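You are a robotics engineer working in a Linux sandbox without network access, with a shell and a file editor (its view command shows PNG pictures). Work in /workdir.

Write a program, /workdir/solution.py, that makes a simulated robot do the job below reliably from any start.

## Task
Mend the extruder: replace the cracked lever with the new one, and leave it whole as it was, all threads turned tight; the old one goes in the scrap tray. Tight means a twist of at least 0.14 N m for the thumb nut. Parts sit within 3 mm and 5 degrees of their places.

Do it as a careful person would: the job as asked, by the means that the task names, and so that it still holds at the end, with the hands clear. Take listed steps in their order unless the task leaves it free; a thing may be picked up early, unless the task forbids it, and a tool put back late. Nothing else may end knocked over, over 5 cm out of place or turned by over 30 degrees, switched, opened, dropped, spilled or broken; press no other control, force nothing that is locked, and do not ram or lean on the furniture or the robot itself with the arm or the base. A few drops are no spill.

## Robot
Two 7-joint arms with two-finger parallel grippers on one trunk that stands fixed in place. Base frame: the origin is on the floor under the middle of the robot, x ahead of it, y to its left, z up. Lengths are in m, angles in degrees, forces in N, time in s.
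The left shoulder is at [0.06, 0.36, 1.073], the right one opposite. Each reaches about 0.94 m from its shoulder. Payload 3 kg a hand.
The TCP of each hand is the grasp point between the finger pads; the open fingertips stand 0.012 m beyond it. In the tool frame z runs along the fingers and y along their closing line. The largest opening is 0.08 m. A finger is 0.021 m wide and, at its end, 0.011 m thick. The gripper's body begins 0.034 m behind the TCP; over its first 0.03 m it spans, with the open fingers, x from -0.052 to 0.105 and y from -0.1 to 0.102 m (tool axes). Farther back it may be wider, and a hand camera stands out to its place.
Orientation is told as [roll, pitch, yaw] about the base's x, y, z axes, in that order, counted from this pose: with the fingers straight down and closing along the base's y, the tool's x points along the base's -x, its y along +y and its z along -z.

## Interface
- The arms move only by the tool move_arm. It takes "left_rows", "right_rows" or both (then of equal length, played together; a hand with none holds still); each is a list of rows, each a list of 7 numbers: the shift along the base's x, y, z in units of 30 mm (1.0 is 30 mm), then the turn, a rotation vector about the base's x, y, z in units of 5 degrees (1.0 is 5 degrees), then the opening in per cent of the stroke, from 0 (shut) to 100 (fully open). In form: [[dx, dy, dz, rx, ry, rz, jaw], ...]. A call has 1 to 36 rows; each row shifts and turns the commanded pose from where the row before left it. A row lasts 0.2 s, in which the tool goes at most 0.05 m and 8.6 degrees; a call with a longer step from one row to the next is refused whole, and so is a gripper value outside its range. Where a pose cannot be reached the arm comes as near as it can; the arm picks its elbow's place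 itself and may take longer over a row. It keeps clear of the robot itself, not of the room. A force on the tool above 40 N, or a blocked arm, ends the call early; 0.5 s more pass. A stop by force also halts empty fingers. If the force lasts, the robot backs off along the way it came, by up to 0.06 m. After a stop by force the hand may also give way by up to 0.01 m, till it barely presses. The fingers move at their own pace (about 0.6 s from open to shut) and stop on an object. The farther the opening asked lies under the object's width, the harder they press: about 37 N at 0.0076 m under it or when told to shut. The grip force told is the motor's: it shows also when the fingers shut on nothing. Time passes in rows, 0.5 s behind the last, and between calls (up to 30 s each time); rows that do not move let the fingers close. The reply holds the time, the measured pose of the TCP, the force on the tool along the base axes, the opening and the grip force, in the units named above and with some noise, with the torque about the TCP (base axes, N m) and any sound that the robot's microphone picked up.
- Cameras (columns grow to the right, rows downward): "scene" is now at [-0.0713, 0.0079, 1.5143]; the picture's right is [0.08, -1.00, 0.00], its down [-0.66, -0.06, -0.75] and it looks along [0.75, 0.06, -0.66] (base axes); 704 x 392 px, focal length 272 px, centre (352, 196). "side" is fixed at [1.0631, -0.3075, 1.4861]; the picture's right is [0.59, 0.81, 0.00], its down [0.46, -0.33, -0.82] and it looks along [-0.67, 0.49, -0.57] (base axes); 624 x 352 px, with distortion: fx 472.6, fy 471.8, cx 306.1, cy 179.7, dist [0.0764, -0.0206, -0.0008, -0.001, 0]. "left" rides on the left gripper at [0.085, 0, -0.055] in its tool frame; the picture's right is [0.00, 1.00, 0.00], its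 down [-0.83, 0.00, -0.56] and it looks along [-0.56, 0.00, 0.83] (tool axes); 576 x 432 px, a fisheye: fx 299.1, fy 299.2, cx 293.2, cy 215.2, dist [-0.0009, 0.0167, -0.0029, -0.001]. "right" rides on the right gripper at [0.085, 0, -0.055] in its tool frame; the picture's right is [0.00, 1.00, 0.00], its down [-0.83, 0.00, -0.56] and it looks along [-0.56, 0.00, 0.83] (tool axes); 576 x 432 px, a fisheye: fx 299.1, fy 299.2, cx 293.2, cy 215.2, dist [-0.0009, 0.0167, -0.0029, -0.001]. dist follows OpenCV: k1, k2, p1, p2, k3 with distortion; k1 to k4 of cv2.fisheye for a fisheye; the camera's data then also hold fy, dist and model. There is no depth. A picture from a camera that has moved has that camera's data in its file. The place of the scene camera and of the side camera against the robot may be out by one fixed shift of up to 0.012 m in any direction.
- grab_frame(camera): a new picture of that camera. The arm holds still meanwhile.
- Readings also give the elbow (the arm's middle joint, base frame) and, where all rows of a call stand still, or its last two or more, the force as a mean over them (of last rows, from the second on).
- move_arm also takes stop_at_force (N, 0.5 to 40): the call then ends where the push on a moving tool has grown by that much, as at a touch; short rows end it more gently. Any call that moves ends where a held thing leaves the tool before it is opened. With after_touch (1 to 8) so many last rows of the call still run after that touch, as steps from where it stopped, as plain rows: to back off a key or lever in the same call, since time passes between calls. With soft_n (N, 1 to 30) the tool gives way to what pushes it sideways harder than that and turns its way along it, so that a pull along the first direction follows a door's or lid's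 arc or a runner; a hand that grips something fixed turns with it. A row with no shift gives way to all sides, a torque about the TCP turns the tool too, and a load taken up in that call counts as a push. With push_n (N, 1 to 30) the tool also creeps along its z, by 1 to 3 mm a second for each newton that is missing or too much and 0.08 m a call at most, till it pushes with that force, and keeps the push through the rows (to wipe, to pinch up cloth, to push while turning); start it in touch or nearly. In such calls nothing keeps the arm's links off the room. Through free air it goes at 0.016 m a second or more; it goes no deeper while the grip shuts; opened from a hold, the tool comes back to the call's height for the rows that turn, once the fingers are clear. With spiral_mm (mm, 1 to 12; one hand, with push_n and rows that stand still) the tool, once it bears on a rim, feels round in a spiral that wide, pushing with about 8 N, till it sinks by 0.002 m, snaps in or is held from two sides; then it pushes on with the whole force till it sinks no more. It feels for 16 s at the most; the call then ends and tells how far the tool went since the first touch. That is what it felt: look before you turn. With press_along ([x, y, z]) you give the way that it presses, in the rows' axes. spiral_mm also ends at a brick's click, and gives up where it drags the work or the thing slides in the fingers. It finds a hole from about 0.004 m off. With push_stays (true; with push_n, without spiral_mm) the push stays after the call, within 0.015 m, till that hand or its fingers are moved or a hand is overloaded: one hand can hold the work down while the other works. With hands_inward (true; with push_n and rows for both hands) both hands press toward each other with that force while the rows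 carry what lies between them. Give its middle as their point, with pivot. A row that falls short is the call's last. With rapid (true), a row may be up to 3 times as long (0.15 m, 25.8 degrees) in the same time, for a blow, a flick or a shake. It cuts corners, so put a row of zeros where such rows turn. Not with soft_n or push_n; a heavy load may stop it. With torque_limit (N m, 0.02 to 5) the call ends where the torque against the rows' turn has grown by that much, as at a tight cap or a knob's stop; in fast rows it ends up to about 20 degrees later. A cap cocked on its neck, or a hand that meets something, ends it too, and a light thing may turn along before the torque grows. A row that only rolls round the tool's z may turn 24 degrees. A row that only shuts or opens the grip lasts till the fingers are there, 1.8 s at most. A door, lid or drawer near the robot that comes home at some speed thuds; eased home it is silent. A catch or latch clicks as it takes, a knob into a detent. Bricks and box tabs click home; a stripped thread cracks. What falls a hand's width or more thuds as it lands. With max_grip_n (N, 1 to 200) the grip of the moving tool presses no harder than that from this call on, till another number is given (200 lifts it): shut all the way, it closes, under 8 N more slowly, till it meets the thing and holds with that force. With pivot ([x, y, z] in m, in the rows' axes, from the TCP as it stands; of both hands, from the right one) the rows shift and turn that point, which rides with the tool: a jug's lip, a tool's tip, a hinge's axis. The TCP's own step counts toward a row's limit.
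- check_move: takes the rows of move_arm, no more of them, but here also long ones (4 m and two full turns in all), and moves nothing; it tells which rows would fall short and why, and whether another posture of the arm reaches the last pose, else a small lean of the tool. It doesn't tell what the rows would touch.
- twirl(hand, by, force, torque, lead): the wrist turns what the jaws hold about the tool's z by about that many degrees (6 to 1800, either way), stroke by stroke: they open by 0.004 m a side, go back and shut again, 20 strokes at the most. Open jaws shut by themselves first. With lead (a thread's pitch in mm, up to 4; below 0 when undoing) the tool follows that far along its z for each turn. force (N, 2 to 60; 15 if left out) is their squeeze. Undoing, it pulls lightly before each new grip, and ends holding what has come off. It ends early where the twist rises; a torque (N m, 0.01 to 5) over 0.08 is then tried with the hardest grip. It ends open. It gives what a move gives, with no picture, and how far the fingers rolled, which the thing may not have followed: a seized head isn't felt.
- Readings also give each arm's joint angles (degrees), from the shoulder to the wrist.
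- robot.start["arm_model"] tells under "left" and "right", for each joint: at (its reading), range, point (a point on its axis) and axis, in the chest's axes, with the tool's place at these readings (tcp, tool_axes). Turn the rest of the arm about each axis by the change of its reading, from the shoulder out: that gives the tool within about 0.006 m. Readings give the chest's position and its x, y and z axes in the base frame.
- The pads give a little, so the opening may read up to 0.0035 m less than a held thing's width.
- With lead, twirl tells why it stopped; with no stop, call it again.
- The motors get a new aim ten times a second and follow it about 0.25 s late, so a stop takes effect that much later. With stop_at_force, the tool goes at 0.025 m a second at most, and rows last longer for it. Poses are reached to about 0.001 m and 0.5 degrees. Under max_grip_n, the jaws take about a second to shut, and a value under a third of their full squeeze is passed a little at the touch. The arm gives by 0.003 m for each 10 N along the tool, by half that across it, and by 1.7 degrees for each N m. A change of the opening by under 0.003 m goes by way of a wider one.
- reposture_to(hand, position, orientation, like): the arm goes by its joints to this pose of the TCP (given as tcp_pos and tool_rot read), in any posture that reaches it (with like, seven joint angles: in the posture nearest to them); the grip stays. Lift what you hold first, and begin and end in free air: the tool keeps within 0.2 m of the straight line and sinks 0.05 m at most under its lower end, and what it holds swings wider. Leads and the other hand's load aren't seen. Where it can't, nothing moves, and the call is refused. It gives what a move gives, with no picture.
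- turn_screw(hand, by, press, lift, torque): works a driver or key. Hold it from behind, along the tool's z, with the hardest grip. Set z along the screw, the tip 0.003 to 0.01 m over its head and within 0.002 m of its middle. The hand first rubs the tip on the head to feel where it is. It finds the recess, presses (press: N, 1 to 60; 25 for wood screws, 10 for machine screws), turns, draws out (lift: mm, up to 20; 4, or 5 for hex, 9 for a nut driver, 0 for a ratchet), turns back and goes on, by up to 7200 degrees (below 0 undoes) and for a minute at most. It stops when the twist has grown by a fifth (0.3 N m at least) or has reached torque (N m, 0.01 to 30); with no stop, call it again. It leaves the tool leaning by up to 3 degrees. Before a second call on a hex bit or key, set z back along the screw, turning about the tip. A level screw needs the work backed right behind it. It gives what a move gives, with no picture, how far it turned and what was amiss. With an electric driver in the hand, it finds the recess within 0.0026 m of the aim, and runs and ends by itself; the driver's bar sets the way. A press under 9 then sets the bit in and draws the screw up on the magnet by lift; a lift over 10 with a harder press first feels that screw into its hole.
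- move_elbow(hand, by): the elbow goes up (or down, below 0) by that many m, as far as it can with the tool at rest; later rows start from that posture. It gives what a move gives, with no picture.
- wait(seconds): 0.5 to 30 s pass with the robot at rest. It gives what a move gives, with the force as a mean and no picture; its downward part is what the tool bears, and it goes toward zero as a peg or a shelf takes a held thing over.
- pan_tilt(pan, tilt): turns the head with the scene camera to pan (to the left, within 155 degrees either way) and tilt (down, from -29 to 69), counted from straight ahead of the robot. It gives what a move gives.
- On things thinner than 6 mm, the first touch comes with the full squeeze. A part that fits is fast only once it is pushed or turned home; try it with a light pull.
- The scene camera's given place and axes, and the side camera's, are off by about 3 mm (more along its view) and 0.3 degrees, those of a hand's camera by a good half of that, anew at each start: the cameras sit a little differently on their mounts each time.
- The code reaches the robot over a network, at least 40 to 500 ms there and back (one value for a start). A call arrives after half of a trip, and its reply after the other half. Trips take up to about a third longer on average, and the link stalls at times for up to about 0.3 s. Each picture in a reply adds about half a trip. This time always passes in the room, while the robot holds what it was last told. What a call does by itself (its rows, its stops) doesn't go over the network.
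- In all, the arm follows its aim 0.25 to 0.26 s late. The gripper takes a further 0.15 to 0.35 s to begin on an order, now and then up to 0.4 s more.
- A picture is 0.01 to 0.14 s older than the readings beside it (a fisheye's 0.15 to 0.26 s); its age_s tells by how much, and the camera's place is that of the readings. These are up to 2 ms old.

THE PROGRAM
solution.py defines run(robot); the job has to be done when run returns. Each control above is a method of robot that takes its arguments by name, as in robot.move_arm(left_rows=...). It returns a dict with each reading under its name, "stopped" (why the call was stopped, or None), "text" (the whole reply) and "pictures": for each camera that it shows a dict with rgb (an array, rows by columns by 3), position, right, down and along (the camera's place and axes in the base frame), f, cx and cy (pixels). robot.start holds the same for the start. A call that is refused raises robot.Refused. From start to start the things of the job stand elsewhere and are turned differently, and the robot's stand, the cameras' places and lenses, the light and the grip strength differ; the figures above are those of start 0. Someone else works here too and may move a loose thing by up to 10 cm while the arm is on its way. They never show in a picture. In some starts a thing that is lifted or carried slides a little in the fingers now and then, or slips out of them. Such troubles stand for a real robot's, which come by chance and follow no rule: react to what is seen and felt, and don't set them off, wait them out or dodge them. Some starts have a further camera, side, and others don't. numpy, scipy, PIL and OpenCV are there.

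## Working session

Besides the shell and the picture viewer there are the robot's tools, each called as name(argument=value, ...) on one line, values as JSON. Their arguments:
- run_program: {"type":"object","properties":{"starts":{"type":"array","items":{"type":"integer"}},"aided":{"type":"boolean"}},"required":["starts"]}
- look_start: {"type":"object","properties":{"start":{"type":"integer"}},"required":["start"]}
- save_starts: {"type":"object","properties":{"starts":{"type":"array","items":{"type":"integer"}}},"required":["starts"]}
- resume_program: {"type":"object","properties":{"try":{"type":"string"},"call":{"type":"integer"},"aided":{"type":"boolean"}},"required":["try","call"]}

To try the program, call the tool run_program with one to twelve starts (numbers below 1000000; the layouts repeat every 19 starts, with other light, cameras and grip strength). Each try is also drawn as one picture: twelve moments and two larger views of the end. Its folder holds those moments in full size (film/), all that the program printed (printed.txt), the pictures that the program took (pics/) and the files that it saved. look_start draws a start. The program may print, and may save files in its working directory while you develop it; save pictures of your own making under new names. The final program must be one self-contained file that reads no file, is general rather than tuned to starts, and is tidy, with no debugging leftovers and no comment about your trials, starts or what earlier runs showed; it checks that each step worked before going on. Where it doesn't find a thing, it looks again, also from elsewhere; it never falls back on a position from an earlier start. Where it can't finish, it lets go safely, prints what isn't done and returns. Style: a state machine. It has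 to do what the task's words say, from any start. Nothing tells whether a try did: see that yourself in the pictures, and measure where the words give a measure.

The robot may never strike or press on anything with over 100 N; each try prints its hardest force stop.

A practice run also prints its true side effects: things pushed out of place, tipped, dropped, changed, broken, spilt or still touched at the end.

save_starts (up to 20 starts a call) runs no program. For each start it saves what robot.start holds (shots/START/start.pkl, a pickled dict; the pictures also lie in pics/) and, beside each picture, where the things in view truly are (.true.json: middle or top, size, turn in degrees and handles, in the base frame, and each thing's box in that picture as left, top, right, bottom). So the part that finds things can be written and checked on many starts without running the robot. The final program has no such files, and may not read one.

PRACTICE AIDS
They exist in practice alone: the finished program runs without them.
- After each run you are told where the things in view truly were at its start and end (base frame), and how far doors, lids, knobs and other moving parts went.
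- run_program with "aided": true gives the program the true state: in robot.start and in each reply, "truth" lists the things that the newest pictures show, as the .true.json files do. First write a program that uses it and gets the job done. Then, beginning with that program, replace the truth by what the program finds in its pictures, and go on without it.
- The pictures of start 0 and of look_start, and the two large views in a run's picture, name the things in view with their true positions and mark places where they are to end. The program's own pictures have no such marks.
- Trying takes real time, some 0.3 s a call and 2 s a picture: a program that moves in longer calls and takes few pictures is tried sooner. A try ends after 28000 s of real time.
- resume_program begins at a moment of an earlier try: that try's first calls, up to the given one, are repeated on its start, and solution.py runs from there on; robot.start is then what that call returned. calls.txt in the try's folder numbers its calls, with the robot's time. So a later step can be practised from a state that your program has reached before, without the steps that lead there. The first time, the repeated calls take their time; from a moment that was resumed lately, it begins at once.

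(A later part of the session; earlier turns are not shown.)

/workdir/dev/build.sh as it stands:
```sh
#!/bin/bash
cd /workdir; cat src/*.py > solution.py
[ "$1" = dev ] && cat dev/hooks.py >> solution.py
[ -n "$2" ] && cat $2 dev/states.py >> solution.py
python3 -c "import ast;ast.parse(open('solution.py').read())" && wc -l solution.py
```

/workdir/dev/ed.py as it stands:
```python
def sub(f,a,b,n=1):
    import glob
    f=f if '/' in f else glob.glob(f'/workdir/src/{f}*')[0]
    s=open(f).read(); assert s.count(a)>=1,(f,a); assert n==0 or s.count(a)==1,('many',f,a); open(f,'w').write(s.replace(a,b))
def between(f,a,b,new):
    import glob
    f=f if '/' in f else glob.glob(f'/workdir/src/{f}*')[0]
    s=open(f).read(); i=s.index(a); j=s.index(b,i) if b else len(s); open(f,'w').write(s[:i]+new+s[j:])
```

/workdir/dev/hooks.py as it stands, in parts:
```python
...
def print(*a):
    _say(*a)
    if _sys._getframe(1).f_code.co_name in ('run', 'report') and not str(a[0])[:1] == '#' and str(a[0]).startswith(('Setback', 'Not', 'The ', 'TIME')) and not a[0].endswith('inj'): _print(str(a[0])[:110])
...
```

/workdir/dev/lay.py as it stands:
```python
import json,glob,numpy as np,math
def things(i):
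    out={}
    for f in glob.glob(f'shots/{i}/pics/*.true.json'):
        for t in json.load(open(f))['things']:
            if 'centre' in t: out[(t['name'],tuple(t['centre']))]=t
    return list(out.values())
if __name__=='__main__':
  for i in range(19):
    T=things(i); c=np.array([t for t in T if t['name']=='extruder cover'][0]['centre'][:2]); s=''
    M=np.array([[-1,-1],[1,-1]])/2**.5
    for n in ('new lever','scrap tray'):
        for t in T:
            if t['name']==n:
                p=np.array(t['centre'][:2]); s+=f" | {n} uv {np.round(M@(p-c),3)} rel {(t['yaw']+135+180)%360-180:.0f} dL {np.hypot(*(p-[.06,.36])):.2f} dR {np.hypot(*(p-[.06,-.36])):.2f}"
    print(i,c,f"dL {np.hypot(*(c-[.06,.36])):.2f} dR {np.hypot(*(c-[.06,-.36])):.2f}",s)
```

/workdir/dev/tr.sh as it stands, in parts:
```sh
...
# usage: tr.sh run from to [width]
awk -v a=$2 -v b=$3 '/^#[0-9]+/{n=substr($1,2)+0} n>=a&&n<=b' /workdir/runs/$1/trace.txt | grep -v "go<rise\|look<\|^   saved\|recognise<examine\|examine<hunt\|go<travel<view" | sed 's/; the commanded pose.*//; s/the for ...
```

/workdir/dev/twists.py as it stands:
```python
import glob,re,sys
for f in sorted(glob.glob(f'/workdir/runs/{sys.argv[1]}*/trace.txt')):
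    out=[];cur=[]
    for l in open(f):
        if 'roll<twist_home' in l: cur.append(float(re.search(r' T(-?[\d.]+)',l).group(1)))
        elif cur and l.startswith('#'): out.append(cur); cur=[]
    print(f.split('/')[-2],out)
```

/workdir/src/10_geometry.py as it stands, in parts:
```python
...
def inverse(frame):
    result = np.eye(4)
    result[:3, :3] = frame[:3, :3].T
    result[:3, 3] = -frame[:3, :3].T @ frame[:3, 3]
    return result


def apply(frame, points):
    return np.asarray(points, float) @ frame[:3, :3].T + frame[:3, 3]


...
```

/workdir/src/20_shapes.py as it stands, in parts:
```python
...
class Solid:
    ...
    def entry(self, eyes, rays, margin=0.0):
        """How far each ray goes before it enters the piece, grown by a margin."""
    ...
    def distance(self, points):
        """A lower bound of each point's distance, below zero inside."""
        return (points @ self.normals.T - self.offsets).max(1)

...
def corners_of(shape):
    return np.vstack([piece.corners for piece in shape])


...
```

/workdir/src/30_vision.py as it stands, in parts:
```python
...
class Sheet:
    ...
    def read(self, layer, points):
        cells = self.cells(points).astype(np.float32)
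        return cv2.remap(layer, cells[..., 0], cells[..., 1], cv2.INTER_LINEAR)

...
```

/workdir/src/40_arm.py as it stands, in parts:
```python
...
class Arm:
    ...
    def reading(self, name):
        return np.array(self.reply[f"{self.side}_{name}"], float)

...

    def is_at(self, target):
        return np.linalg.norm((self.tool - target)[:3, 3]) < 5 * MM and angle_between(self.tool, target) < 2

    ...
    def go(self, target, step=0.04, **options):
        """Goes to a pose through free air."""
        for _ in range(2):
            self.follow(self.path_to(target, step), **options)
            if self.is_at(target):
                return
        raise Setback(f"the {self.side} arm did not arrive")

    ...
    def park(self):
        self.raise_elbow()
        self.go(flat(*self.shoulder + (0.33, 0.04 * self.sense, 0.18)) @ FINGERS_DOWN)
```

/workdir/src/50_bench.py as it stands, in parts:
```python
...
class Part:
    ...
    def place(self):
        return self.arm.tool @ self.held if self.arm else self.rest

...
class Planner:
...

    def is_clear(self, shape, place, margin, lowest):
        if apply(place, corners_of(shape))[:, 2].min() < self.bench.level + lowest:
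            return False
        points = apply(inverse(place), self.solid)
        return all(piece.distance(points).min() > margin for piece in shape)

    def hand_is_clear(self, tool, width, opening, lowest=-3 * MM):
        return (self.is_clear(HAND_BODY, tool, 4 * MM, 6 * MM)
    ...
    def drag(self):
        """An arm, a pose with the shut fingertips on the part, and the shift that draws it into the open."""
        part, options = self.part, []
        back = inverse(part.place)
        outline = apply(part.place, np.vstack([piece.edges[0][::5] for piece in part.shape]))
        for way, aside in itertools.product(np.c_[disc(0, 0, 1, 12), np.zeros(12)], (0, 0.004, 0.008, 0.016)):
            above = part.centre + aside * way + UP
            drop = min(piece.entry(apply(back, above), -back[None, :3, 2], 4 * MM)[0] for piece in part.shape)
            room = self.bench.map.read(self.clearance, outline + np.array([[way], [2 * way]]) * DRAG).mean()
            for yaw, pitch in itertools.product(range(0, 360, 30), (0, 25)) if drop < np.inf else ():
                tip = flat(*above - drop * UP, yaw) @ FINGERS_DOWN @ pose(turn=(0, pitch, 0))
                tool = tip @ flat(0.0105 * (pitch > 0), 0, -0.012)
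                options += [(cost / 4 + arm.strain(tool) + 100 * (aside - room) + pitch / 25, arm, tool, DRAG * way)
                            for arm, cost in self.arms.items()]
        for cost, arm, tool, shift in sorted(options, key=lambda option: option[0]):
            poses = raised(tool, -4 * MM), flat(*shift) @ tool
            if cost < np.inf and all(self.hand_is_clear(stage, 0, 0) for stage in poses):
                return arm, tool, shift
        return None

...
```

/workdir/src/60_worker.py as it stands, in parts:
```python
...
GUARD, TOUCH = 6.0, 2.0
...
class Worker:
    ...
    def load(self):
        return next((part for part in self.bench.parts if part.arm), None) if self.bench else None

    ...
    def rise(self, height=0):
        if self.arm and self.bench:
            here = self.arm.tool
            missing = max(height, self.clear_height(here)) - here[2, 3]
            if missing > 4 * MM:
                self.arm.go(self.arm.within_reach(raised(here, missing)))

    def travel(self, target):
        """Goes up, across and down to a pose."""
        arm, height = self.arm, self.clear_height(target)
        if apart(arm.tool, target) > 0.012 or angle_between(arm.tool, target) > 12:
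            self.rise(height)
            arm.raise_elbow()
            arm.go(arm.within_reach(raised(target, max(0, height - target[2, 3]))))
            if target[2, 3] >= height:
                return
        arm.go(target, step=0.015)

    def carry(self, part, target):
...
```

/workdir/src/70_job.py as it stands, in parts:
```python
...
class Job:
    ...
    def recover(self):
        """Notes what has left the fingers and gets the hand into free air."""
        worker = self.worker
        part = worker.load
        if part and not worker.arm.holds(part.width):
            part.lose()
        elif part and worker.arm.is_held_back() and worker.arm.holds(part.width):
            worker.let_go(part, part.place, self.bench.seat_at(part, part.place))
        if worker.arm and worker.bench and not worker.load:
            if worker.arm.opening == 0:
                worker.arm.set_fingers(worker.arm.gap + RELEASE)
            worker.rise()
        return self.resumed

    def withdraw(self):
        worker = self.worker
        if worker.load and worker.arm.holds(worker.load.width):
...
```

```bash
cd /workdir; python3 - <<'E'
import glob,pickle,numpy as np
for f in sorted(glob.glob('runs/020*/log.pkl')):
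    fh=open(f,'rb'); m=[]
    try:
        while True:
            e=pickle.load(fh)
            if isinstance(e[2],dict) and 'left_joint angles' in e[2]: m.append([e[2]['left_joint angles'][0],e[2]['right_joint angles'][0]])
    except EOFError: pass
    print(f[5:16],np.abs(m).max(0),end='; ')
E
python3 - <<'E'
exec(open('dev/ed.py').read())
sub('50','''    def is_clear(self, shape, place, margin, lowest):
        if apply(place, corners_of(shape))[:, 2].min() < self.bench.level + lowest:
            return False
        points = apply(inverse(place), self.solid)
        return all(piece.distance(points).min() > margin for piece in shape)
''','''    def is_clear(self, shape, place, margin, lowest):
        """True if a shape can come straight down to a place."""
        if apply(place, corners_of(shape))[:, 2].min() < self.bench.level + lowest:
            return False
        points, down = apply(inverse(place), self.solid), -place[None, 2, :3]
        return all(piece.entry(points, down, margin).min() == np.inf for piece in shape)
''')
sub('50','''range(0, 360, 30), (0, 25)) if drop''','''range(0, 360, 30), (0, 25, 40)) if drop''')
sub('60','''        arm.go(target, step=0.015)
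''','''        arm.go(target, step=0.015, stop_at_force=2 * GUARD)
''')
sub('70','''            worker.rise()
        return self.resumed
''','''            worker.rise()
            if worker.arm.is_wound_up():
                worker.arm.park()
        return self.resumed
''')
sub('40','''    def is_at(self, target):''','''    def is_wound_up(self):
        """True if the shoulder has turned nearly as far as it can."""
        return abs(self.reading("joint angles")[0]) > 150

    def is_at(self, target):''')
E
cp /tmp/a/new.txt /tmp/a/prev.txt; time python3 dev/t8.py > /tmp/a/new.txt;  diff <(sed 's/ [0-9.]*s$//' /tmp/a/old.txt) <(sed 's/ [0-9.]*s$//' /tmp/a/new.txt) -U100 | grep "^[-+]\|start" | cut -c1-130 | grep -B1 "^[-+]"; tail -3 /tmp/a/new.txt /tmp/a/old.txt
```

```text
020_start50 [ 7.3 47. ]; 020_start51 [31.8 17.7]; 020_start52 [30.9 15.2]; 020_start53 [31.9 14.1]; 020_start54 [34.7  7.8]; 020_start55 [ 5.9 51.5]; 020_start56 [31.7 10. ]; 020_start57 [26.9 16.2]; 020_start58 [28.3  5.2]; 020_start59 [36.5 35. ]; 020_start60 [29.1  9.8]; 020_start62 [36.  29.1]; --- /dev/fd/63	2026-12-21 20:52:01.973407151 +0000
+++ /dev/fd/62	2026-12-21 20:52:01.973407151 +0000
 start 0
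-    thumb nut 2.8 left at [ 0.  0. 14.] lean [0. 0. 0.] yaw 0 -> [ 96. -57.] 135
+    thumb nut 2.9 left at [ 0.  0. 14.] lean [0. 0. 0.] yaw 0 -> [ 96. -57.] 135
 start 1
-    new lever 0.6 left at [74.  0. 14.] lean [0. 8. 0.] yaw 0 -> [-20.  15.] 0
+    new lever 0.6 left at [72.  0. 14.] lean [0. 8. 0.] yaw 0 -> [-20.  15.] 0
 start 2
-    cover 6.2 right at [ 1. 14. 21.] lean [ 0. -8.  0.] yaw 180 -> [-130.   79.] -15
-    cracked lever 1.0 right at [74.  0. 14.] lean [ 0. -8.  0.] yaw 180 -> [ 61. 105.] -34
-    new lever 1.1 left at [71.  0. 14.] lean [ 0. -8.  0.] yaw 0 -> [-20.  15.] 0
+    cover 6.2 right at [ 0. 14. 21.] lean [ 0. -8.  0.] yaw 180 -> [-130.   79.] -15
+    cracked lever 1.4 right at [72.  0. 13.] lean [0. 0. 0.] yaw 180 -> [53. 92.] -22
+    new lever 1.1 left at [72.  0. 14.] lean [ 0. -8.  0.] yaw 0 -> [-20.  15.] 0
--
 start 4
-    new lever 3.9 left at [74.  1. 14.] lean [0. 8. 0.] yaw 30 -> [-20.  15.] 0
+    new lever 3.9 left at [72.  0. 14.] lean [0. 8. 0.] yaw 30 -> [-20.  15.] 0
 start 5
-    thumb nut 2.5 left at [ 0.  0. 14.] lean [0. 0. 0.] yaw 0 -> [119. -57.] 105
-    thumb nut 3.5 left at [ 0.  0. 14.] lean [0. 0. 0.] yaw 0 -> [141.  11.] 45
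-    cover 9.4 left at [ 3. 14. 22.] lean [ 0. 15.  0.] yaw 0 -> [-153.  -34.] -15
+    thumb nut 2.6 left at [ 0.  0. 14.] lean [0. 0. 0.] yaw 0 -> [119. -34.] 135
+    thumb nut 3.8 left at [ 0.  0. 14.] lean [0. 0. 0.] yaw 0 -> [ 85. -68.] 135
+    cover 6.2 right at [ 0. 14. 21.] lean [ 0. -8.  0.] yaw 180 -> [130.  23.] -15
-      via 12.5 left at [ 4.  0. 16.] lean [ 0. 22.  0.] yaw 0 -> [166. -35.] 165
+      via 12.9 left at [ 0.  0. 16.] lean [ 0. 22.  0.] yaw 0 -> [-189.  -45.] -15
--
 start 8
-    thumb nut 1.7 left at [ 0.  0. 14.] lean [0. 0. 0.] yaw 0 -> [119. -57.] 105
-    thumb nut 1.7 left at [ 0.  0. 14.] lean [0. 0. 0.] yaw 0 -> [-119.  -45.] 45
+    thumb nut 1.8 left at [ 0.  0. 14.] lean [0. 0. 0.] yaw 0 -> [-119.  -45.] 45
+    thumb nut 1.8 left at [ 0.  0. 14.] lean [0. 0. 0.] yaw 0 -> [119. -57.] 105
-      via 5.3 right at [39.  0. 13.] lean [0. 0. 0.] yaw 0 -> [145.  -8.] -75
+      via 5.3 left at [39.  0. 13.] lean [0. 0. 0.] yaw 0 -> [172. -71.] 105
 start 9
-    new lever 9.3 left at [57. -5. 21.] lean [ 10. -17.   0.] yaw 29 -> [-20.  15.] 0
-      via 7.7 left at [35. -1. 16.] lean [  0. -22.   0.] yaw 15 -> [152. -70.] 75
+    new lever 12.0 right at [73. -2. 20.] lean [-10.  32.   0.] yaw -153 -> [-20.  15.] 0
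+      via 7.7 left at [39.  0. 16.] lean [  0. -22.   0.] yaw 15 -> [152. -70.] 75
 start 10
-    thumb nut 1.9 left at [ 0.  0. 14.] lean [0. 0. 0.] yaw 0 -> [119. -57.] 105
-    thumb nut 2.0 left at [ 0.  0. 14.] lean [0. 0. 0.] yaw 0 -> [141.  11.] 45
+    thumb nut 1.9 left at [ 0.  0. 14.] lean [0. 0. 0.] yaw 0 -> [119. -34.] 135
+    thumb nut 3.1 left at [ 0.  0. 14.] lean [0. 0. 0.] yaw 0 -> [153.  23.] 45
-    new lever 1.2 left at [71.  0. 14.] lean [ 0. -8.  0.] yaw 0 -> [-20.  15.] 0
+    new lever 1.2 left at [72.  0. 14.] lean [ 0. -8.  0.] yaw 0 -> [-20.  15.] 0
 start 11
-    cover 3.6 left at [ 0. 14. 20.] lean [0. 0. 0.] yaw 0 -> [-232.  -23.] 75
+    cover 3.8 left at [ 0. 14. 20.] lean [0. 0. 0.] yaw 0 -> [-232.  -23.] 75
-    new lever 4.2 left at [76.  1. 16.] lean [-0. 22.  0.] yaw 15 -> [-20.  15.] 0
-      via 8.1 left at [76.  1. 16.] lean [-0. 22.  0.] yaw 15 -> [-201.   85.] -45
+    new lever 3.9 left at [72.  0. 16.] lean [-0. 22.  0.] yaw 15 -> [-20.  15.] 0
--
 start 13
-    thumb nut 1.9 left at [ 0.  0. 14.] lean [0. 0. 0.] yaw 0 -> [119. -57.] 105
-    thumb nut 2.9 left at [ 0.  0. 14.] lean [0. 0. 0.] yaw 0 -> [153.   0.] 15
+    thumb nut 1.9 left at [ 0.  0. 14.] lean [0. 0. 0.] yaw 0 -> [119. -34.] 135
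+    thumb nut 3.4 left at [ 0.  0. 14.] lean [0. 0. 0.] yaw 0 -> [ 85. -68.] 135
-    new lever 1.5 left at [75.  0. 15.] lean [ 0. 15.  0.] yaw 0 -> [-20.  15.] 0
+    new lever 2.0 left at [72.  0. 16.] lean [ 0. 22.  0.] yaw 0 -> [-20.  15.] 0
 start 14
-    thumb nut 1.6 left at [ 0.  0. 14.] lean [0. 0. 0.] yaw 0 -> [119. -57.] 105
+    thumb nut 1.7 left at [ 0.  0. 14.] lean [0. 0. 0.] yaw 0 -> [119. -57.] 105
--
 start 16
-    thumb nut 2.3 left at [ 0.  0. 14.] lean [0. 0. 0.] yaw 0 -> [-107.  -57.] 45
+    thumb nut 2.4 left at [ 0.  0. 14.] lean [0. 0. 0.] yaw 0 -> [-107.  -57.] 45
 start 17
-    new lever 4.9 right at [80.  1. 15.] lean [-0. 15.  0.] yaw 15 -> [-20.  15.] 0
-      via 5.3 right at [79.  0. 17.] lean [ 0. 30.  0.] yaw 0 -> [105. -17.] -45
+    new lever 4.9 right at [78.  0. 15.] lean [-0. 15.  0.] yaw 15 -> [-20.  15.] 0
+      via 6.1 right at [72.  0. 16.] lean [-0. 22.  0.] yaw 15 -> [105. -17.] -45
 start 18
-    thumb nut 1.7 left at [ 0.  0. 14.] lean [0. 0. 0.] yaw 0 -> [-164.  -45.] 75
-    cover 2.7 left at [ 0. 14. 20.] lean [0. 0. 0.] yaw 0 -> [-187.   45.] 45
+    thumb nut 1.8 left at [ 0.  0. 14.] lean [0. 0. 0.] yaw 0 -> [-40. 102.] -75
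+    cover 2.5 left at [ 0. 14. 20.] lean [0. 0. 0.] yaw 0 -> [-209.    0.] 75
-    new lever 1.5 left at [68.  0. 16.] lean [  0. -22.   0.] yaw 0 -> [-20.  15.] 0
+    new lever 1.5 left at [72.  0. 16.] lean [  0. -22.   0.] yaw 0 -> [-20.  15.] 0
real	2m26.446s
user	2m24.726s
sys	0m1.121s
tail: option used in invalid context -- 3
```

```bash
cd /workdir; sed -i 's/\[0\]) > 150/[0]) > 120/' src/40_arm.py; dev/build.sh dev
```

```text
2108 solution.py
```

run_program(starts=[70,74,75,78,80,81,84,85,86,87])

```text
start 70: the program ran to its end; ended at 579 s after 333 calls; force stops 1, the hardest at 40 N; side effects: none; picture: runs/027_start70/film.png
truly, at the start (base frame, m): new lever middle [0.686, 0.146, 0.906], turned 34.0 degrees; extruder cover middle [0.701, 0.048, 0.975], turned -135.0 degrees; drive gear middle [0.699, 0.051, 0.96], turned -135.0 degrees; thumb nut middle [0.711, 0.081, 0.979], turned -135.0 degrees; thumb nut middle [0.669, 0.038, 0.979], turned -135.0 degrees; cracked lever middle [0.698, 0.026, 0.96], turned -135.0 degrees; scrap tray top [0.698, -0.108, 0.904], turned 107.0 degrees; scrap tray middle [0.698, -0.108, 0.911], turned 107.0 degrees
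truly, at the end (base frame, m): new lever middle [0.698, 0.026, 0.96], turned -135.0 degrees; extruder cover middle [0.701, 0.048, 0.975], turned -135.0 degrees; drive gear middle [0.699, 0.051, 0.96], turned -135.0 degrees; thumb nut middle [0.711, 0.081, 0.979], turned -60.0 degrees; thumb nut middle [0.669, 0.038, 0.979], turned -70.0 degrees; cracked lever middle [0.695, -0.107, 0.91], turned -73.0 degrees; scrap tray top [0.698, -0.108, 0.904], turned 107.0 degrees
The extruder is mended.

start 74: the program ran to its end; ended at 649 s after 382 calls; force stops 0; side effects: none; picture: runs/027_start74/film.png
truly, at the start (base frame, m): new lever middle [0.529, -0.021, 0.906], turned 89.0 degrees; extruder cover middle [0.631, -0.023, 0.975], turned -135.0 degrees; drive gear middle [0.628, -0.02, 0.96], turned -135.0 degrees; thumb nut middle [0.641, 0.01, 0.979], turned -135.0 degrees; thumb nut middle [0.598, -0.033, 0.979], turned -135.0 degrees; cracked lever middle [0.627, -0.045, 0.96], turned -135.0 degrees; scrap tray top [0.599, -0.166, 0.904], turned -124.0 degrees; scrap tray middle [0.599, -0.166, 0.911], turned -124.0 degrees
truly, at the end (base frame, m): new lever middle [0.627, -0.045, 0.96], turned -135.0 degrees; extruder cover middle [0.631, -0.023, 0.975], turned -135.0 degrees; drive gear middle [0.628, -0.02, 0.96], turned -135.0 degrees; thumb nut middle [0.641, 0.01, 0.979], turned -68.0 degrees; thumb nut middle [0.598, -0.033, 0.979], turned -75.0 degrees; cracked lever middle [0.599, -0.166, 0.91], turned -123.0 degrees; scrap tray top [0.599, -0.167, 0.904], turned -123.0 degrees
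Setback (fit the new lever): stopped in row 12 (right hand): the held thing left the tool; the commanded pose 
The extruder is mended.

start 75: the program ran to its end; ended at 569 s after 329 calls; force stops 0; side effects: none; picture: runs/027_start75/film.png
truly, at the start (base frame, m): new lever middle [0.446, 0.005, 0.906], turned -18.0 degrees; extruder cover middle [0.56, 0.048, 0.975], turned -135.0 degrees; drive gear middle [0.557, 0.051, 0.96], turned -135.0 degrees; thumb nut middle [0.57, 0.081, 0.979], turned -135.0 degrees; thumb nut middle [0.528, 0.038, 0.979], turned -135.0 degrees; cracked lever middle [0.557, 0.026, 0.96], turned -135.0 degrees; scrap tray top [0.575, -0.087, 0.904], turned -131.0 degrees; scrap tray middle [0.575, -0.087, 0.911], turned -131.0 degrees; cleaning cloth middle [0.69, -0.226, 0.901]; glass cleaner bottle trigger middle [0.772, -0.417, 1.08], turned to -0.0 degrees (shut 0.0, open 20.0); printed cube middle [0.725, -0.067, 0.91], turned 13.0 degrees; printed cube middle [0.767, -0.11, 0.91], turned 50.0 degrees; glass cleaner bottle middle [0.785, -0.389, 1.012], turned 65.0 degrees; printed knob middle [0.831, -0.159, 0.913], turned 87.0 degrees; sanding block middle [0.792, -0.042, 0.915], turned -55.0 degrees; printed block middle [0.849, -0.283, 0.917], turned -135.0 degrees
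truly, at the end (base frame, m): new lever middle [0.556, 0.026, 0.96], turned -136.0 degrees; extruder cover middle [0.56, 0.048, 0.975], turned -136.0 degrees; drive gear middle [0.557, 0.051, 0.96], turned -135.0 degrees; thumb nut middle [0.57, 0.081, 0.979], turned -64.0 degrees; thumb nut middle [0.528, 0.038, 0.979], turned 35.0 degrees; cracked lever middle [0.574, -0.084, 0.91], turned -131.0 degrees; scrap tray top [0.575, -0.087, 0.904], turned -131.0 degrees; glass cleaner bottle trigger middle [0.772, -0.417, 1.08], turned to -0.0 degrees (shut 0.0, open 20.0); measuring jug middle [0.566, -0.721, 1.032], turned 15.0 degrees
truly, parts that move: glass cleaner bottle trigger turns from 0 (shut) to 20 (open) degrees: -0 at the start, -0 to -0 on the way, -0 at the end
The extruder is mended.

start 78: the program ran to its end; ended at 552 s after 337 calls; force stops 0; side effects: none; picture: runs/027_start78/film.png
truly, at the start (base frame, m): new lever middle [0.719, 0.044, 0.906], turned -66.0 degrees; extruder cover middle [0.631, -0.093, 0.975], turned -135.0 degrees; drive gear middle [0.628, -0.09, 0.96], turned -135.0 degrees; thumb nut middle [0.641, -0.061, 0.979], turned -135.0 degrees; thumb nut middle [0.598, -0.103, 0.979], turned -135.0 degrees; cracked lever middle [0.627, -0.115, 0.96], turned -135.0 degrees; scrap tray top [0.623, -0.218, 0.904], turned -169.0 degrees; scrap tray middle [0.623, -0.218, 0.911], turned -169.0 degrees; cleaning cloth middle [0.76, -0.367, 0.901]; printed cube middle [0.796, -0.208, 0.91], turned 13.0 degrees
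truly, at the end (base frame, m): new lever middle [0.627, -0.115, 0.96], turned -135.0 degrees; extruder cover middle [0.631, -0.094, 0.975], turned -136.0 degrees; drive gear middle [0.628, -0.09, 0.96], turned -135.0 degrees; thumb nut middle [0.641, -0.061, 0.979], turned -51.0 degrees; thumb nut middle [0.598, -0.103, 0.979], turned 4.0 degrees; cracked lever middle [0.624, -0.209, 0.91], turned -158.0 degrees; scrap tray top [0.623, -0.218, 0.904], turned -169.0 degrees
The extruder is mended.

start 80: the program ran to its end; ended at 592 s after 338 calls; force stops 0; side effects: none; picture: runs/027_start80/film.png
truly, at the start (base frame, m): new lever middle [0.536, -0.065, 0.906], turned 109.0 degrees; extruder cover middle [0.631, -0.023, 0.975], turned -135.0 degrees; drive gear middle [0.628, -0.02, 0.96], turned -135.0 degrees; thumb nut middle [0.641, 0.01, 0.979], turned -135.0 degrees; thumb nut middle [0.598, -0.032, 0.979], turned -135.0 degrees; cracked lever middle [0.627, -0.045, 0.96], turned -135.0 degrees; scrap tray top [0.66, -0.169, 0.904], turned -136.0 degrees; glass cleaner bottle trigger middle [0.843, -0.487, 1.08], turned to -0.0 degrees (shut 0.0, open 20.0); scrap tray middle [0.66, -0.169, 0.911], turned -136.0 degrees; cleaning cloth middle [0.76, -0.297, 0.901]; glass cleaner bottle middle [0.856, -0.459, 1.012], turned 65.0 degrees; printed cube middle [0.796, -0.138, 0.91], turned 13.0 degrees; printed cube middle [0.838, -0.18, 0.91], turned 50.0 degrees; printed knob middle [0.902, -0.23, 0.913], turned 87.0 degrees; sanding block middle [0.863, -0.113, 0.915], turned -55.0 degrees
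truly, at the end (base frame, m): new lever middle [0.628, -0.045, 0.96], turned -135.0 degrees; extruder cover middle [0.63, -0.023, 0.975], turned -135.0 degrees; drive gear middle [0.628, -0.02, 0.96], turned -135.0 degrees; thumb nut middle [0.641, 0.01, 0.979], turned -52.0 degrees; thumb nut middle [0.598, -0.032, 0.979], turned -88.0 degrees; cracked lever middle [0.662, -0.167, 0.91], turned -136.0 degrees; scrap tray top [0.661, -0.17, 0.904], turned -136.0 degrees
truly, parts that move: glass cleaner bottle trigger turns from 0 (shut) to 20 (open) degrees: -0 at the start, -0 to -0 on the way, -0 at the end
The extruder is mended.

start 81: the program ran to its end; ended at 727 s after 386 calls; force stops 0; side effects: none; picture: runs/027_start81/film.png
truly, at the start (base frame, m): new lever middle [0.832, 0.05, 0.906], turned 163.0 degrees; extruder cover middle [0.737, 0.013, 0.975], turned -135.0 degrees; drive gear middle [0.734, 0.016, 0.96], turned -135.0 degrees; thumb nut middle [0.747, 0.045, 0.979], turned -135.0 degrees; thumb nut middle [0.704, 0.003, 0.979], turned -135.0 degrees; cracked lever middle [0.733, -0.009, 0.96], turned -135.0 degrees; scrap tray top [0.769, -0.136, 0.904], turned -142.0 degrees; glass cleaner bottle trigger middle [0.949, -0.452, 1.08], turned to -0.0 degrees (shut 0.0, open 20.0); scrap tray middle [0.769, -0.136, 0.911], turned -142.0 degrees; cleaning cloth middle [0.867, -0.261, 0.901]; glass cleaner bottle middle [0.962, -0.424, 1.012], turned 65.0 degrees
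truly, at the end (base frame, m): new lever middle [0.733, -0.009, 0.96], turned -136.0 degrees; extruder cover middle [0.737, 0.012, 0.975], turned -136.0 degrees; drive gear middle [0.734, 0.016, 0.96], turned -135.0 degrees; thumb nut middle [0.747, 0.045, 0.979], turned -70.0 degrees; thumb nut middle [0.704, 0.003, 0.979], turned -40.0 degrees; cracked lever middle [0.768, -0.132, 0.91], turned -143.0 degrees; scrap tray top [0.769, -0.135, 0.904], turned -143.0 degrees
truly, parts that move: glass cleaner bottle trigger turns from 0 (shut) to 20 (open) degrees: -0 at the start, -0 to -0 on the way, -0 at the end
Setback (tighten the thumb nuts): stopped in row 4 (left hand): the force on the tool changed by as much as wa
The extruder is mended.

start 84: the program ran to its end; ended at 594 s after 339 calls; force stops 0; side effects: none; picture: runs/027_start84/film.png
truly, at the start (base frame, m): new lever middle [0.552, -0.028, 0.906], turned -2.0 degrees; extruder cover middle [0.666, 0.084, 0.975], turned -135.0 degrees; thumb nut middle [0.676, 0.116, 0.979], turned -135.0 degrees; thumb nut middle [0.634, 0.074, 0.979], turned -135.0 degrees; cracked lever middle [0.663, 0.062, 0.96], turned -135.0 degrees; scrap tray top [0.72, -0.03, 0.904], turned -135.0 degrees; scrap tray middle [0.72, -0.03, 0.911], turned -135.0 degrees; cleaning cloth middle [0.796, -0.191, 0.901]; glass cleaner bottle trigger middle [0.878, -0.381, 1.08], turned to -0.0 degrees (shut 0.0, open 20.0); printed cube middle [0.831, -0.032, 0.91], turned 13.0 degrees; printed cube middle [0.873, -0.074, 0.91], turned 50.0 degrees; glass cleaner bottle middle [0.891, -0.353, 1.012], turned 65.0 degrees; sanding block middle [0.898, -0.007, 0.915], turned -55.0 degrees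; printed knob middle [0.937, -0.124, 0.913], turned 87.0 degrees
truly, at the end (base frame, m): new lever middle [0.663, 0.062, 0.96], turned -135.0 degrees; extruder cover middle [0.667, 0.084, 0.975], turned -135.0 degrees; drive gear middle [0.663, 0.086, 0.96], turned -135.0 degrees; thumb nut middle [0.676, 0.116, 0.979], turned -29.0 degrees; thumb nut middle [0.634, 0.074, 0.979], turned -68.0 degrees; cracked lever middle [0.721, -0.027, 0.91], turned -134.0 degrees; scrap tray top [0.723, -0.032, 0.904], turned -134.0 degrees
truly, parts that move: glass cleaner bottle trigger turns from 0 (shut) to 20 (open) degrees: -0 at the start, -0 to -0 on the way, -0 at the end
Setback (undo the thumb nuts): stopped in row 30 (left hand): the held thing left the tool; the commanded pose
The extruder is mended.

start 85: the program ran to its end; ended at 606 s after 332 calls; force stops 0; side effects: none; picture: runs/027_start85/film.png
truly, at the start (base frame, m): new lever middle [0.58, 0.118, 0.906], turned -108.0 degrees; extruder cover middle [0.631, 0.048, 0.975], turned -135.0 degrees; drive gear middle [0.628, 0.051, 0.96], turned -135.0 degrees; thumb nut middle [0.641, 0.081, 0.979], turned -135.0 degrees; thumb nut middle [0.598, 0.038, 0.979], turned -135.0 degrees; cracked lever middle [0.627, 0.026, 0.96], turned -135.0 degrees; scrap tray top [0.639, -0.074, 0.904], turned -143.0 degrees; scrap tray middle [0.639, -0.074, 0.911], turned -143.0 degrees; cleaning cloth middle [0.76, -0.226, 0.901]; glass cleaner bottle trigger middle [0.843, -0.417, 1.08], turned to -0.0 degrees (shut 0.0, open 20.0); printed cube middle [0.796, -0.067, 0.91], turned 13.0 degrees; printed cube middle [0.838, -0.109, 0.91], turned 50.0 degrees; glass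 cleaner bottle middle [0.856, -0.389, 1.012], turned 65.0 degrees; printed knob middle [0.902, -0.159, 0.913], turned 87.0 degrees; sanding block middle [0.863, -0.042, 0.915], turned -55.0 degrees; printed block middle [0.919, -0.283, 0.917], turned -135.0 degrees
truly, at the end (base frame, m): new lever middle [0.627, 0.026, 0.96], turned -135.0 degrees; extruder cover middle [0.631, 0.049, 0.975], turned -136.0 degrees; drive gear middle [0.628, 0.051, 0.96], turned -135.0 degrees; thumb nut middle [0.641, 0.081, 0.979], turned -172.0 degrees; thumb nut middle [0.598, 0.038, 0.979], turned -72.0 degrees; cracked lever middle [0.641, -0.072, 0.91], turned -144.0 degrees; scrap tray top [0.639, -0.074, 0.904], turned -143.0 degrees
truly, parts that move: glass cleaner bottle trigger turns from 0 (shut) to 20 (open) degrees: -0 at the start, -0 to -0 on the way, -0 at the end
The extruder is mended.

start 86: the program ran to its end; ended at 641 s after 346 calls; force stops 0; side effects: none; picture: runs/027_start86/film.png
truly, at the start (base frame, m): new lever middle [0.79, 0.159, 0.906], turned 0.0 degrees; extruder cover middle [0.701, 0.048, 0.975], turned -135.0 degrees; thumb nut middle [0.711, 0.081, 0.979], turned -135.0 degrees; thumb nut middle [0.669, 0.038, 0.979], turned -135.0 degrees; cracked lever middle [0.698, 0.026, 0.96], turned -135.0 degrees; scrap tray top [0.739, -0.062, 0.904], turned 52.0 degrees; scrap tray middle [0.739, -0.062, 0.911], turned 52.0 degrees; cleaning cloth middle [0.831, -0.226, 0.901]
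truly, at the end (base frame, m): new lever middle [0.698, 0.026, 0.96], turned -135.0 degrees; extruder cover middle [0.702, 0.048, 0.975], turned -136.0 degrees; drive gear middle [0.699, 0.051, 0.96], turned -135.0 degrees; thumb nut middle [0.711, 0.081, 0.979], turned -63.0 degrees; thumb nut middle [0.669, 0.038, 0.979], turned -67.0 degrees; cracked lever middle [0.739, -0.061, 0.91], turned -128.0 degrees; scrap tray top [0.739, -0.062, 0.904], turned 52.0 degrees
The extruder is mended.

start 87: the program ran to its end; ended at 586 s after 345 calls; force stops 0; side effects: none; picture: runs/027_start87/film.png
truly, at the start (base frame, m): new lever middle [0.651, 0.08, 0.906], turned -44.0 degrees; extruder cover middle [0.595, 0.013, 0.975], turned -135.0 degrees; drive gear middle [0.593, 0.016, 0.96], turned -135.0 degrees; thumb nut middle [0.605, 0.045, 0.979], turned -135.0 degrees; thumb nut middle [0.563, 0.003, 0.979], turned -135.0 degrees; cracked lever middle [0.592, -0.009, 0.96], turned -135.0 degrees; scrap tray top [0.518, -0.084, 0.904], turned 83.0 degrees; glass cleaner bottle trigger middle [0.807, -0.452, 1.08], turned to -0.0 degrees (shut 0.0, open 20.0); cleaning cloth middle [0.725, -0.261, 0.901]; glass cleaner bottle middle [0.82, -0.424, 1.012], turned 65.0 degrees; printed cube middle [0.76, -0.103, 0.91], turned 13.0 degrees; printed cube middle [0.803, -0.145, 0.91], turned 50.0 degrees; scrap tray middle [0.518, -0.084, 0.911], turned 83.0 degrees; printed knob middle [0.866, -0.194, 0.913], turned 87.0 degrees; printed block middle [0.884, -0.318, 0.917], turned -135.0 degrees; sanding block middle [0.827, -0.078, 0.915], turned -55.0 degrees
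truly, at the end (base frame, m): new lever middle [0.592, -0.009, 0.96], turned -135.0 degrees; extruder cover middle [0.596, 0.013, 0.975], turned -136.0 degrees; drive gear middle [0.593, 0.016, 0.96], turned -135.0 degrees; thumb nut middle [0.605, 0.045, 0.979], turned -150.0 degrees; thumb nut middle [0.563, 0.003, 0.979], turned -88.0 degrees; cracked lever middle [0.514, -0.082, 0.91], turned -97.0 degrees; scrap tray top [0.517, -0.084, 0.904], turned 83.0 degrees
truly, parts that move: glass cleaner bottle trigger turns from 0 (shut) to 20 (open) degrees: -0 at the start, -0 to -0 on the way, -0 at the end; clip lever turns from 0 (shut) to 35 (open) degrees: -0 at the start, -0 to -0 on the way, -0 at the end
The extruder is mended.
```

```bash
cd /workdir; cp -r src src_bak_ctx7b; python3 dev/twists.py 027; grep -n -B8 -A3 "^Setback" runs/027_start81/trace.txt | grep -v "fit \|saved" | sed 's/; the commanded pose.*//' | cut -c1-220;  grep -n -B3 -A60 "^Setback" runs/027_start84/trace.txt | grep -v "fit \|saved\|view" | sed 's/; the commanded pose.*//' | cut -c1-220
```

```text
027_start70 [[0.15, 0.15, 0.27, 0.37], [0.08, 0.22, 0.16, 0.3, 0.32]]
027_start74 [[0.12, 0.21, 0.28], [-0.03, 0.09, 0.11, 0.12, 0.19, 0.08, 0.33, 0.34]]
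027_start75 [[0.12, 0.12, 0.29, 0.36], [0.1, 0.11, 0.13, 0.33, 0.41]]
027_start78 [[0.1, 0.18, 0.27, 0.39], [0.12, 0.11, 0.19, 0.28, 0.32]]
027_start80 [[0.12, 0.16, 0.21, 0.37], [0.09, 0.19, 0.33]]
027_start81 [[0.13, 0.23, 0.16, 0.3, 0.39], [0.1, 0.18, 0.23, 0.19, 0.34]]
027_start84 [[0.11, 0.16, 0.18, 0.18, 0.5], [0.12, 0.14, 0.28, 0.38]]
027_start85 [[0.04, 0.14, 0.25, 0.37], [0.1, 0.17, 0.27, 0.42]]
027_start86 [[0.09, 0.21, 0.19, 0.27, 0.42], [0.05, 0.06, 0.23, 0.27]]
027_start87 [[0.08, 0.19, 0.26, 0.39], [0.13, 0.2, 0.11, 0.24, 0.39]]
313-#275 533.6 L shift<start_thread<fit_nuts n1 d[ 0.   0.  -0.8] r0 | [746.4  45.1 991.3] [-0.1, -7.9, 69.5] F[-0.5, 0.4, 0.8] T-0.01 g18.8/47 j3 8 j7 101
314-#276 541.4 L roll<stroke<start_thread n36 d[0.64 0.2  0.  ] r-290 | [746.9  45.  990.7] [0.1, -8.3, 139.4] F[-4.2, -2.0, 0.0] T0.0 g18.8/47 j3 45 j7 -184
315-#277 542.7 L shift<is_held_back<start_thread n6 d[0. 0. 8.] r0 | [746.9  45.  990.7] [0.1, -8.3, 139.6] F[0.2, 0.7, 0.1] T-0.04 g18.8/47 j3 45 j7 -184 STOP stopped in row 2 (left hand): the force on the tool changed 
316-#278 543.9 L shift<set_fingers<start_thread n1 d[0. 0. 0.] r0 | [748.   45.  990.8] [0.1, -8.3, 139.7] F[-1.09, 0.32, -0.11] T0.0 g25.9/0 j3 45 j7 -184
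317-#279 545.2 L go<rise<travel n1 d[-4.74  2.17 34.29] r0 | [ 743.    46.7 1024.7] [0.3, -8.1, 139.6] F[0.5, 0.3, -0.2] T0.0 g27.7/0 j3 45 j7 -185
318-#280 552.2 L go<travel<reach_for_nut n32 d[ 4.24 -1.23  0.39] r252 | [ 746.7   47.4 1025. ] [-0.2, 0.0, 32.0] F[0.0, 0.4, -0.7] T-0.03 g27.7/0 j3 12 j7 60
319-#281 553.5 L go<travel<reach_for_nut n2 d[  0.54  -1.93 -19.91] r-0 | [ 747.7   44.7 1005.6] [-0.2, 0.0, 31.7] F[0.9, 0.6, -0.8] T-0.02 g27.7/0 j3 14 j7 61
320-#282 554.9 L go<reach_for_nut<tighten n4 d[ -0.46   0.77 -18.51] r0 | [748.9  44.4 995.8] [-0.3, 0.0, 31.7] F[0.5, 0.4, 1.3] T-0.03 g27.7/0 j3 14 j7 61 STOP stopped in row 4 (left hand): the force on the tool changed
321:Setback (tighten the thumb nuts): stopped in row 4 (left hand): the force on the tool changed by as much as was asked
322-Recover
323-#283 555.7 L go<rise<recover n1 d[ 0.    0.   29.29] r0 | [ 750.1   46.  1025.7] [0.2, 0.0, 31.4] F[0.9, 1.6, 0.3] T0.02 g27.7/0 j3 14 j7 60
324-Tighten the thumb nuts
76-#69 122.9 L shift<is_held_back<unscrew n6 d[0. 0. 8.] r0 | [676.  116.2 998.6] [-0.2, 0.3, 70.0] F[0.1, -0.2, -0.2] T-0.04 g18.9/39 j3 -2 j7 91
77-   plan stopover thumb nut 1.9s cost 1.8 left grip [ 0.    0.   13.45] lean [0. 0. 0.] yaw 0 -> uv [-117.32  -43.32    6.  ] 45
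78-#70 132.2 L carry<hover<carry_out n30 d[ 42.73  80.7  -59.61] r-160 | [718.4 197.  943.6] [0.0, 0.0, -86.7] F[0.8, 0.8, -0.1] T0.03 g0.0/30 j3 20 j7 -65 STOP stopped in row 30 (left hand): the held thing left the tool
79:Setback (undo the thumb nuts): stopped in row 30 (left hand): the held thing left the tool
80-Recover
81-#71 133.4 L shift<set_fingers<recover n1 d[0. 0. 0.] r0 | [718.3 197.  943.4] [0.0, 0.0, -86.6] F[0.34, 0.08, 0.1] T0.01 g5.9/0 j3 20 j7 -65
82-#72 134.7 L go<rise<recover n3 d[ 0.    0.   82.14] r0 | [ 718.4  197.6 1026.1] [0.0, 0.0, -86.6] F[0.3, 0.4, -0.3] T0.02 g5.9/0 j3 21 j7 -67
83-Undo the thumb nuts
93-#86 157.5 L go<rise<travel n1 d[0.   0.   9.44] r0 | [ 757.4  203.1 1024.7] [0.1, 0.1, 10.2] F[-0.3, 0.0, -0.1] T0.01 g79.8/0 j3 8 j7 25
128-#91 169.7 L go<rise<travel n1 d[0.   0.   8.94] r0 | [ 683.1  174.8 1025.6] [0.2, 0.2, -150.1] F[0.8, -0.2, 0.5] T0.0 g27.5/0 j3 36 j7 -124
129-#92 171.8 L go<travel<reach_for_nut n7 d[ -49.57 -101.15   -0.06] r-57 | [ 633.    74.8 1025.1] [-0.2, 0.0, 153.0] F[0.2, 0.2, 0.0] T-0.01 g27.5/0 j3 47 j7 -168
130-#93 173.2 L go<travel<reach_for_nut n2 d[  0.53  -1.15 -19.56] r-0 | [ 633.2   73.  1005.5] [0.2, -0.1, 152.9] F[0.2, 0.1, 0.9] T0.02 g27.5/0 j3 46 j7 -167
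131-#94 174.7 L go<reach_for_nut<unscrew n4 d[  0.33   0.65 -17.96] r-0 | [634.2  73.4 987.5] [0.2, -0.1, 152.8] F[-0.3, 0.8, -0.3] T0.01 g27.5/0 j3 45 j7 -166
132-#95 175.8 L shift<set_fingers<regrip n1 d[0. 0. 0.] r0 | [634.2  73.4 987.5] [0.2, -0.1, 152.8] F[0.0, -0.31, 0.3] T-0.03 g18.9/39 j3 45 j7 -166
133-#96 176.6 L shift<unscrew<undo_nuts n1 d[0.  0.  1.5] r0 | [634.2  73.4 987.5] [0.2, -0.1, 152.8] F[-0.3, -1.0, -5.0] T0.03 g18.9/39 j3 45 j7 -166
134-#97 180.5 L roll<stroke<unscrew n15 d[0. 0. 0.] r270 | [633.1  72.8 987.9] [0.2, 0.1, 62.7] F[-3.66, -3.35, -4.12] T-0.03 g18.9/40 j3 5 j7 90
135-#98 181.3 L shift<unscrew<undo_nuts n1 d[ 0.   0.  -0.9] r0 | [633.1  72.8 987.9] [0.2, 0.1, 62.7] F[-3.5, -1.7, -0.6] T-0.04 g18.9/39 j3 5 j7 90
136-#99 182.8 L shift<set_fingers<regrip n1 d[0. 0. 0.] r0 | [634.1  74.  987.9] [0.2, 0.1, 62.2] F[-1.21, -0.29, -0.81] T-0.02 g25.1/0 j3 5 j7 90
137-#100 185.6 L roll<regrip<unscrew n11 d[ 0. -0.  0.] r-252 | [634.4  74.4 988.7] [-0.1, 0.1, 170.1] F[-0.1, 0.6, -0.4] T-0.03 g25.1/0 j3 42 j7 -150
138-#101 186.4 L shift<regrip<unscrew n1 d[-0.87 -0.75 -0.59] r0 | [633.6  73.4 987.3] [-0.1, 0.2, 170.4] F[-0.7, -0.3, 0.1] T0.03 g25.1/0 j3 42 j7 -150
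139-#102 187.6 L shift<set_fingers<regrip n1 d[0. 0. 0.] r0 | [633.6  73.6 987.4] [-0.2, 0.2, 170.4] F[-0.02, 0.43, 0.37] T0.01 g19.0/39 j3 42 j7 -150
```

```bash
cd /workdir; grep -h -B2 -A2 "passed its limit" runs/027_start70/trace.txt | sed 's/; the commanded pose.*//' | cut -c1-260; echo; grep -H "passed its limit" runs/0{18,19,20,21,22,23,24,25,26}*/trace.txt | grep "#" | sed 's/(the readings.*//; s/runs.//; s/.trace.txt//; s/STOP stopped in//; s/the force on the tool passed its limit//' | cut -c1-230
```

```text
#66 114.8 L shift<set_fingers<regrip n1 d[0. 0. 0.] r0 | [710.8  80.7 989.3] [0.3, 0.0, 176.4] F[0.25, -0.9, 0.15] T-0.02 g19.1/42 j3 34 j7 -149
#67 115.5 L shift<unscrew<undo_nuts n1 d[0.  0.  1.5] r0 | [710.8  80.7 989.3] [0.3, 0.0, 176.4] F[0.2, -0.5, -4.7] T0.03 g19.1/43 j3 34 j7 -149
#68 119.0 L roll<stroke<unscrew n14 d[0. 0. 0.] r252 | [710.7  80.9 992.2] [0.1, -0.1, 68.4] F[1.32, -0.52, -0.66] T0.0 g19.1/43 j3 -7 j7 89 STOP stopped in row 14 (left hand): the force on the tool passed its limit at 40 N (the readings are from after the
#69 120.8 L shift<is_held_back<unscrew n6 d[0. 0. 8.] r0 | [710.9  82.1 999.2] [0.1, -0.1, 68.4] F[0.2, 0.0, -0.3] T-0.02 g19.1/43 j3 -7 j7 89
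   plan stopover thumb nut 3.2s cost 1.8 left grip [ 0.    0.   13.42] lean [0. 0. 0.] yaw 0 -> uv [131.21 -43.94   6.  ] 15

019_start46:#66 126.3 L roll<stroke<unscrew n14 d[ 0. -0.  0.] r254 | [676.5 115.9 992.7] [-0.7, -0.5, 2.6] F[0.1, 0.4, 0.1] T-0.03 g19.0/37 j3 11 j7 27  row 10 (left hand):  at 40 N 
020_start62:#194 351.1 L shift<set_fingers<take n1 d[0. 0. 0.] r0 | [863.2  41.1 924.4] [11.0, 21.4, 166.8] F[-0.52, 0.58, 2.27] T0.01 g9.7/43 j3 32 j7 -168  row 1 (left hand):  at 40 N 
022_start44:#460 813.1 L shift<sink<start_thread n10 d[  0.     0.   -10.85] r0 | [562.2 -68.8 993.5] [-0.7, -8.1, 56.9] F[-1.0, 1.0, 0.2] T-0.01 g18.9/41 j3 14 j7 108  row 5 (left hand):  at 40 N 
025_start44:#71 126.0 R roll<stroke<unscrew n14 d[0. 0. 0.] r252 | [604.8 -25.6 992.5] [0.9, 0.4, -138.9] F[6.51, -2.1, -1.03] T-0.02 g19.2/42 j3 47 j7 -174  row 13 (right hand):  at 40 N 
026_start66:#166 303.2 R go<travel<drag n6 d[ -0.55   0.03 -85.61] r-0 | [586.1 -11.4 973.3] [0.3, 26.8, -149.7] F[-0.2, -0.1, 1.3] T-0.01 g8.2/5 j3 23 j7 -158  row 6 (right hand):  at 60 N grep: runs/023*/trace.txt: No such file or directory
```

```bash
cd /workdir; dev/build.sh dev dev/slip.py
```

```text
2185 solution.py
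```

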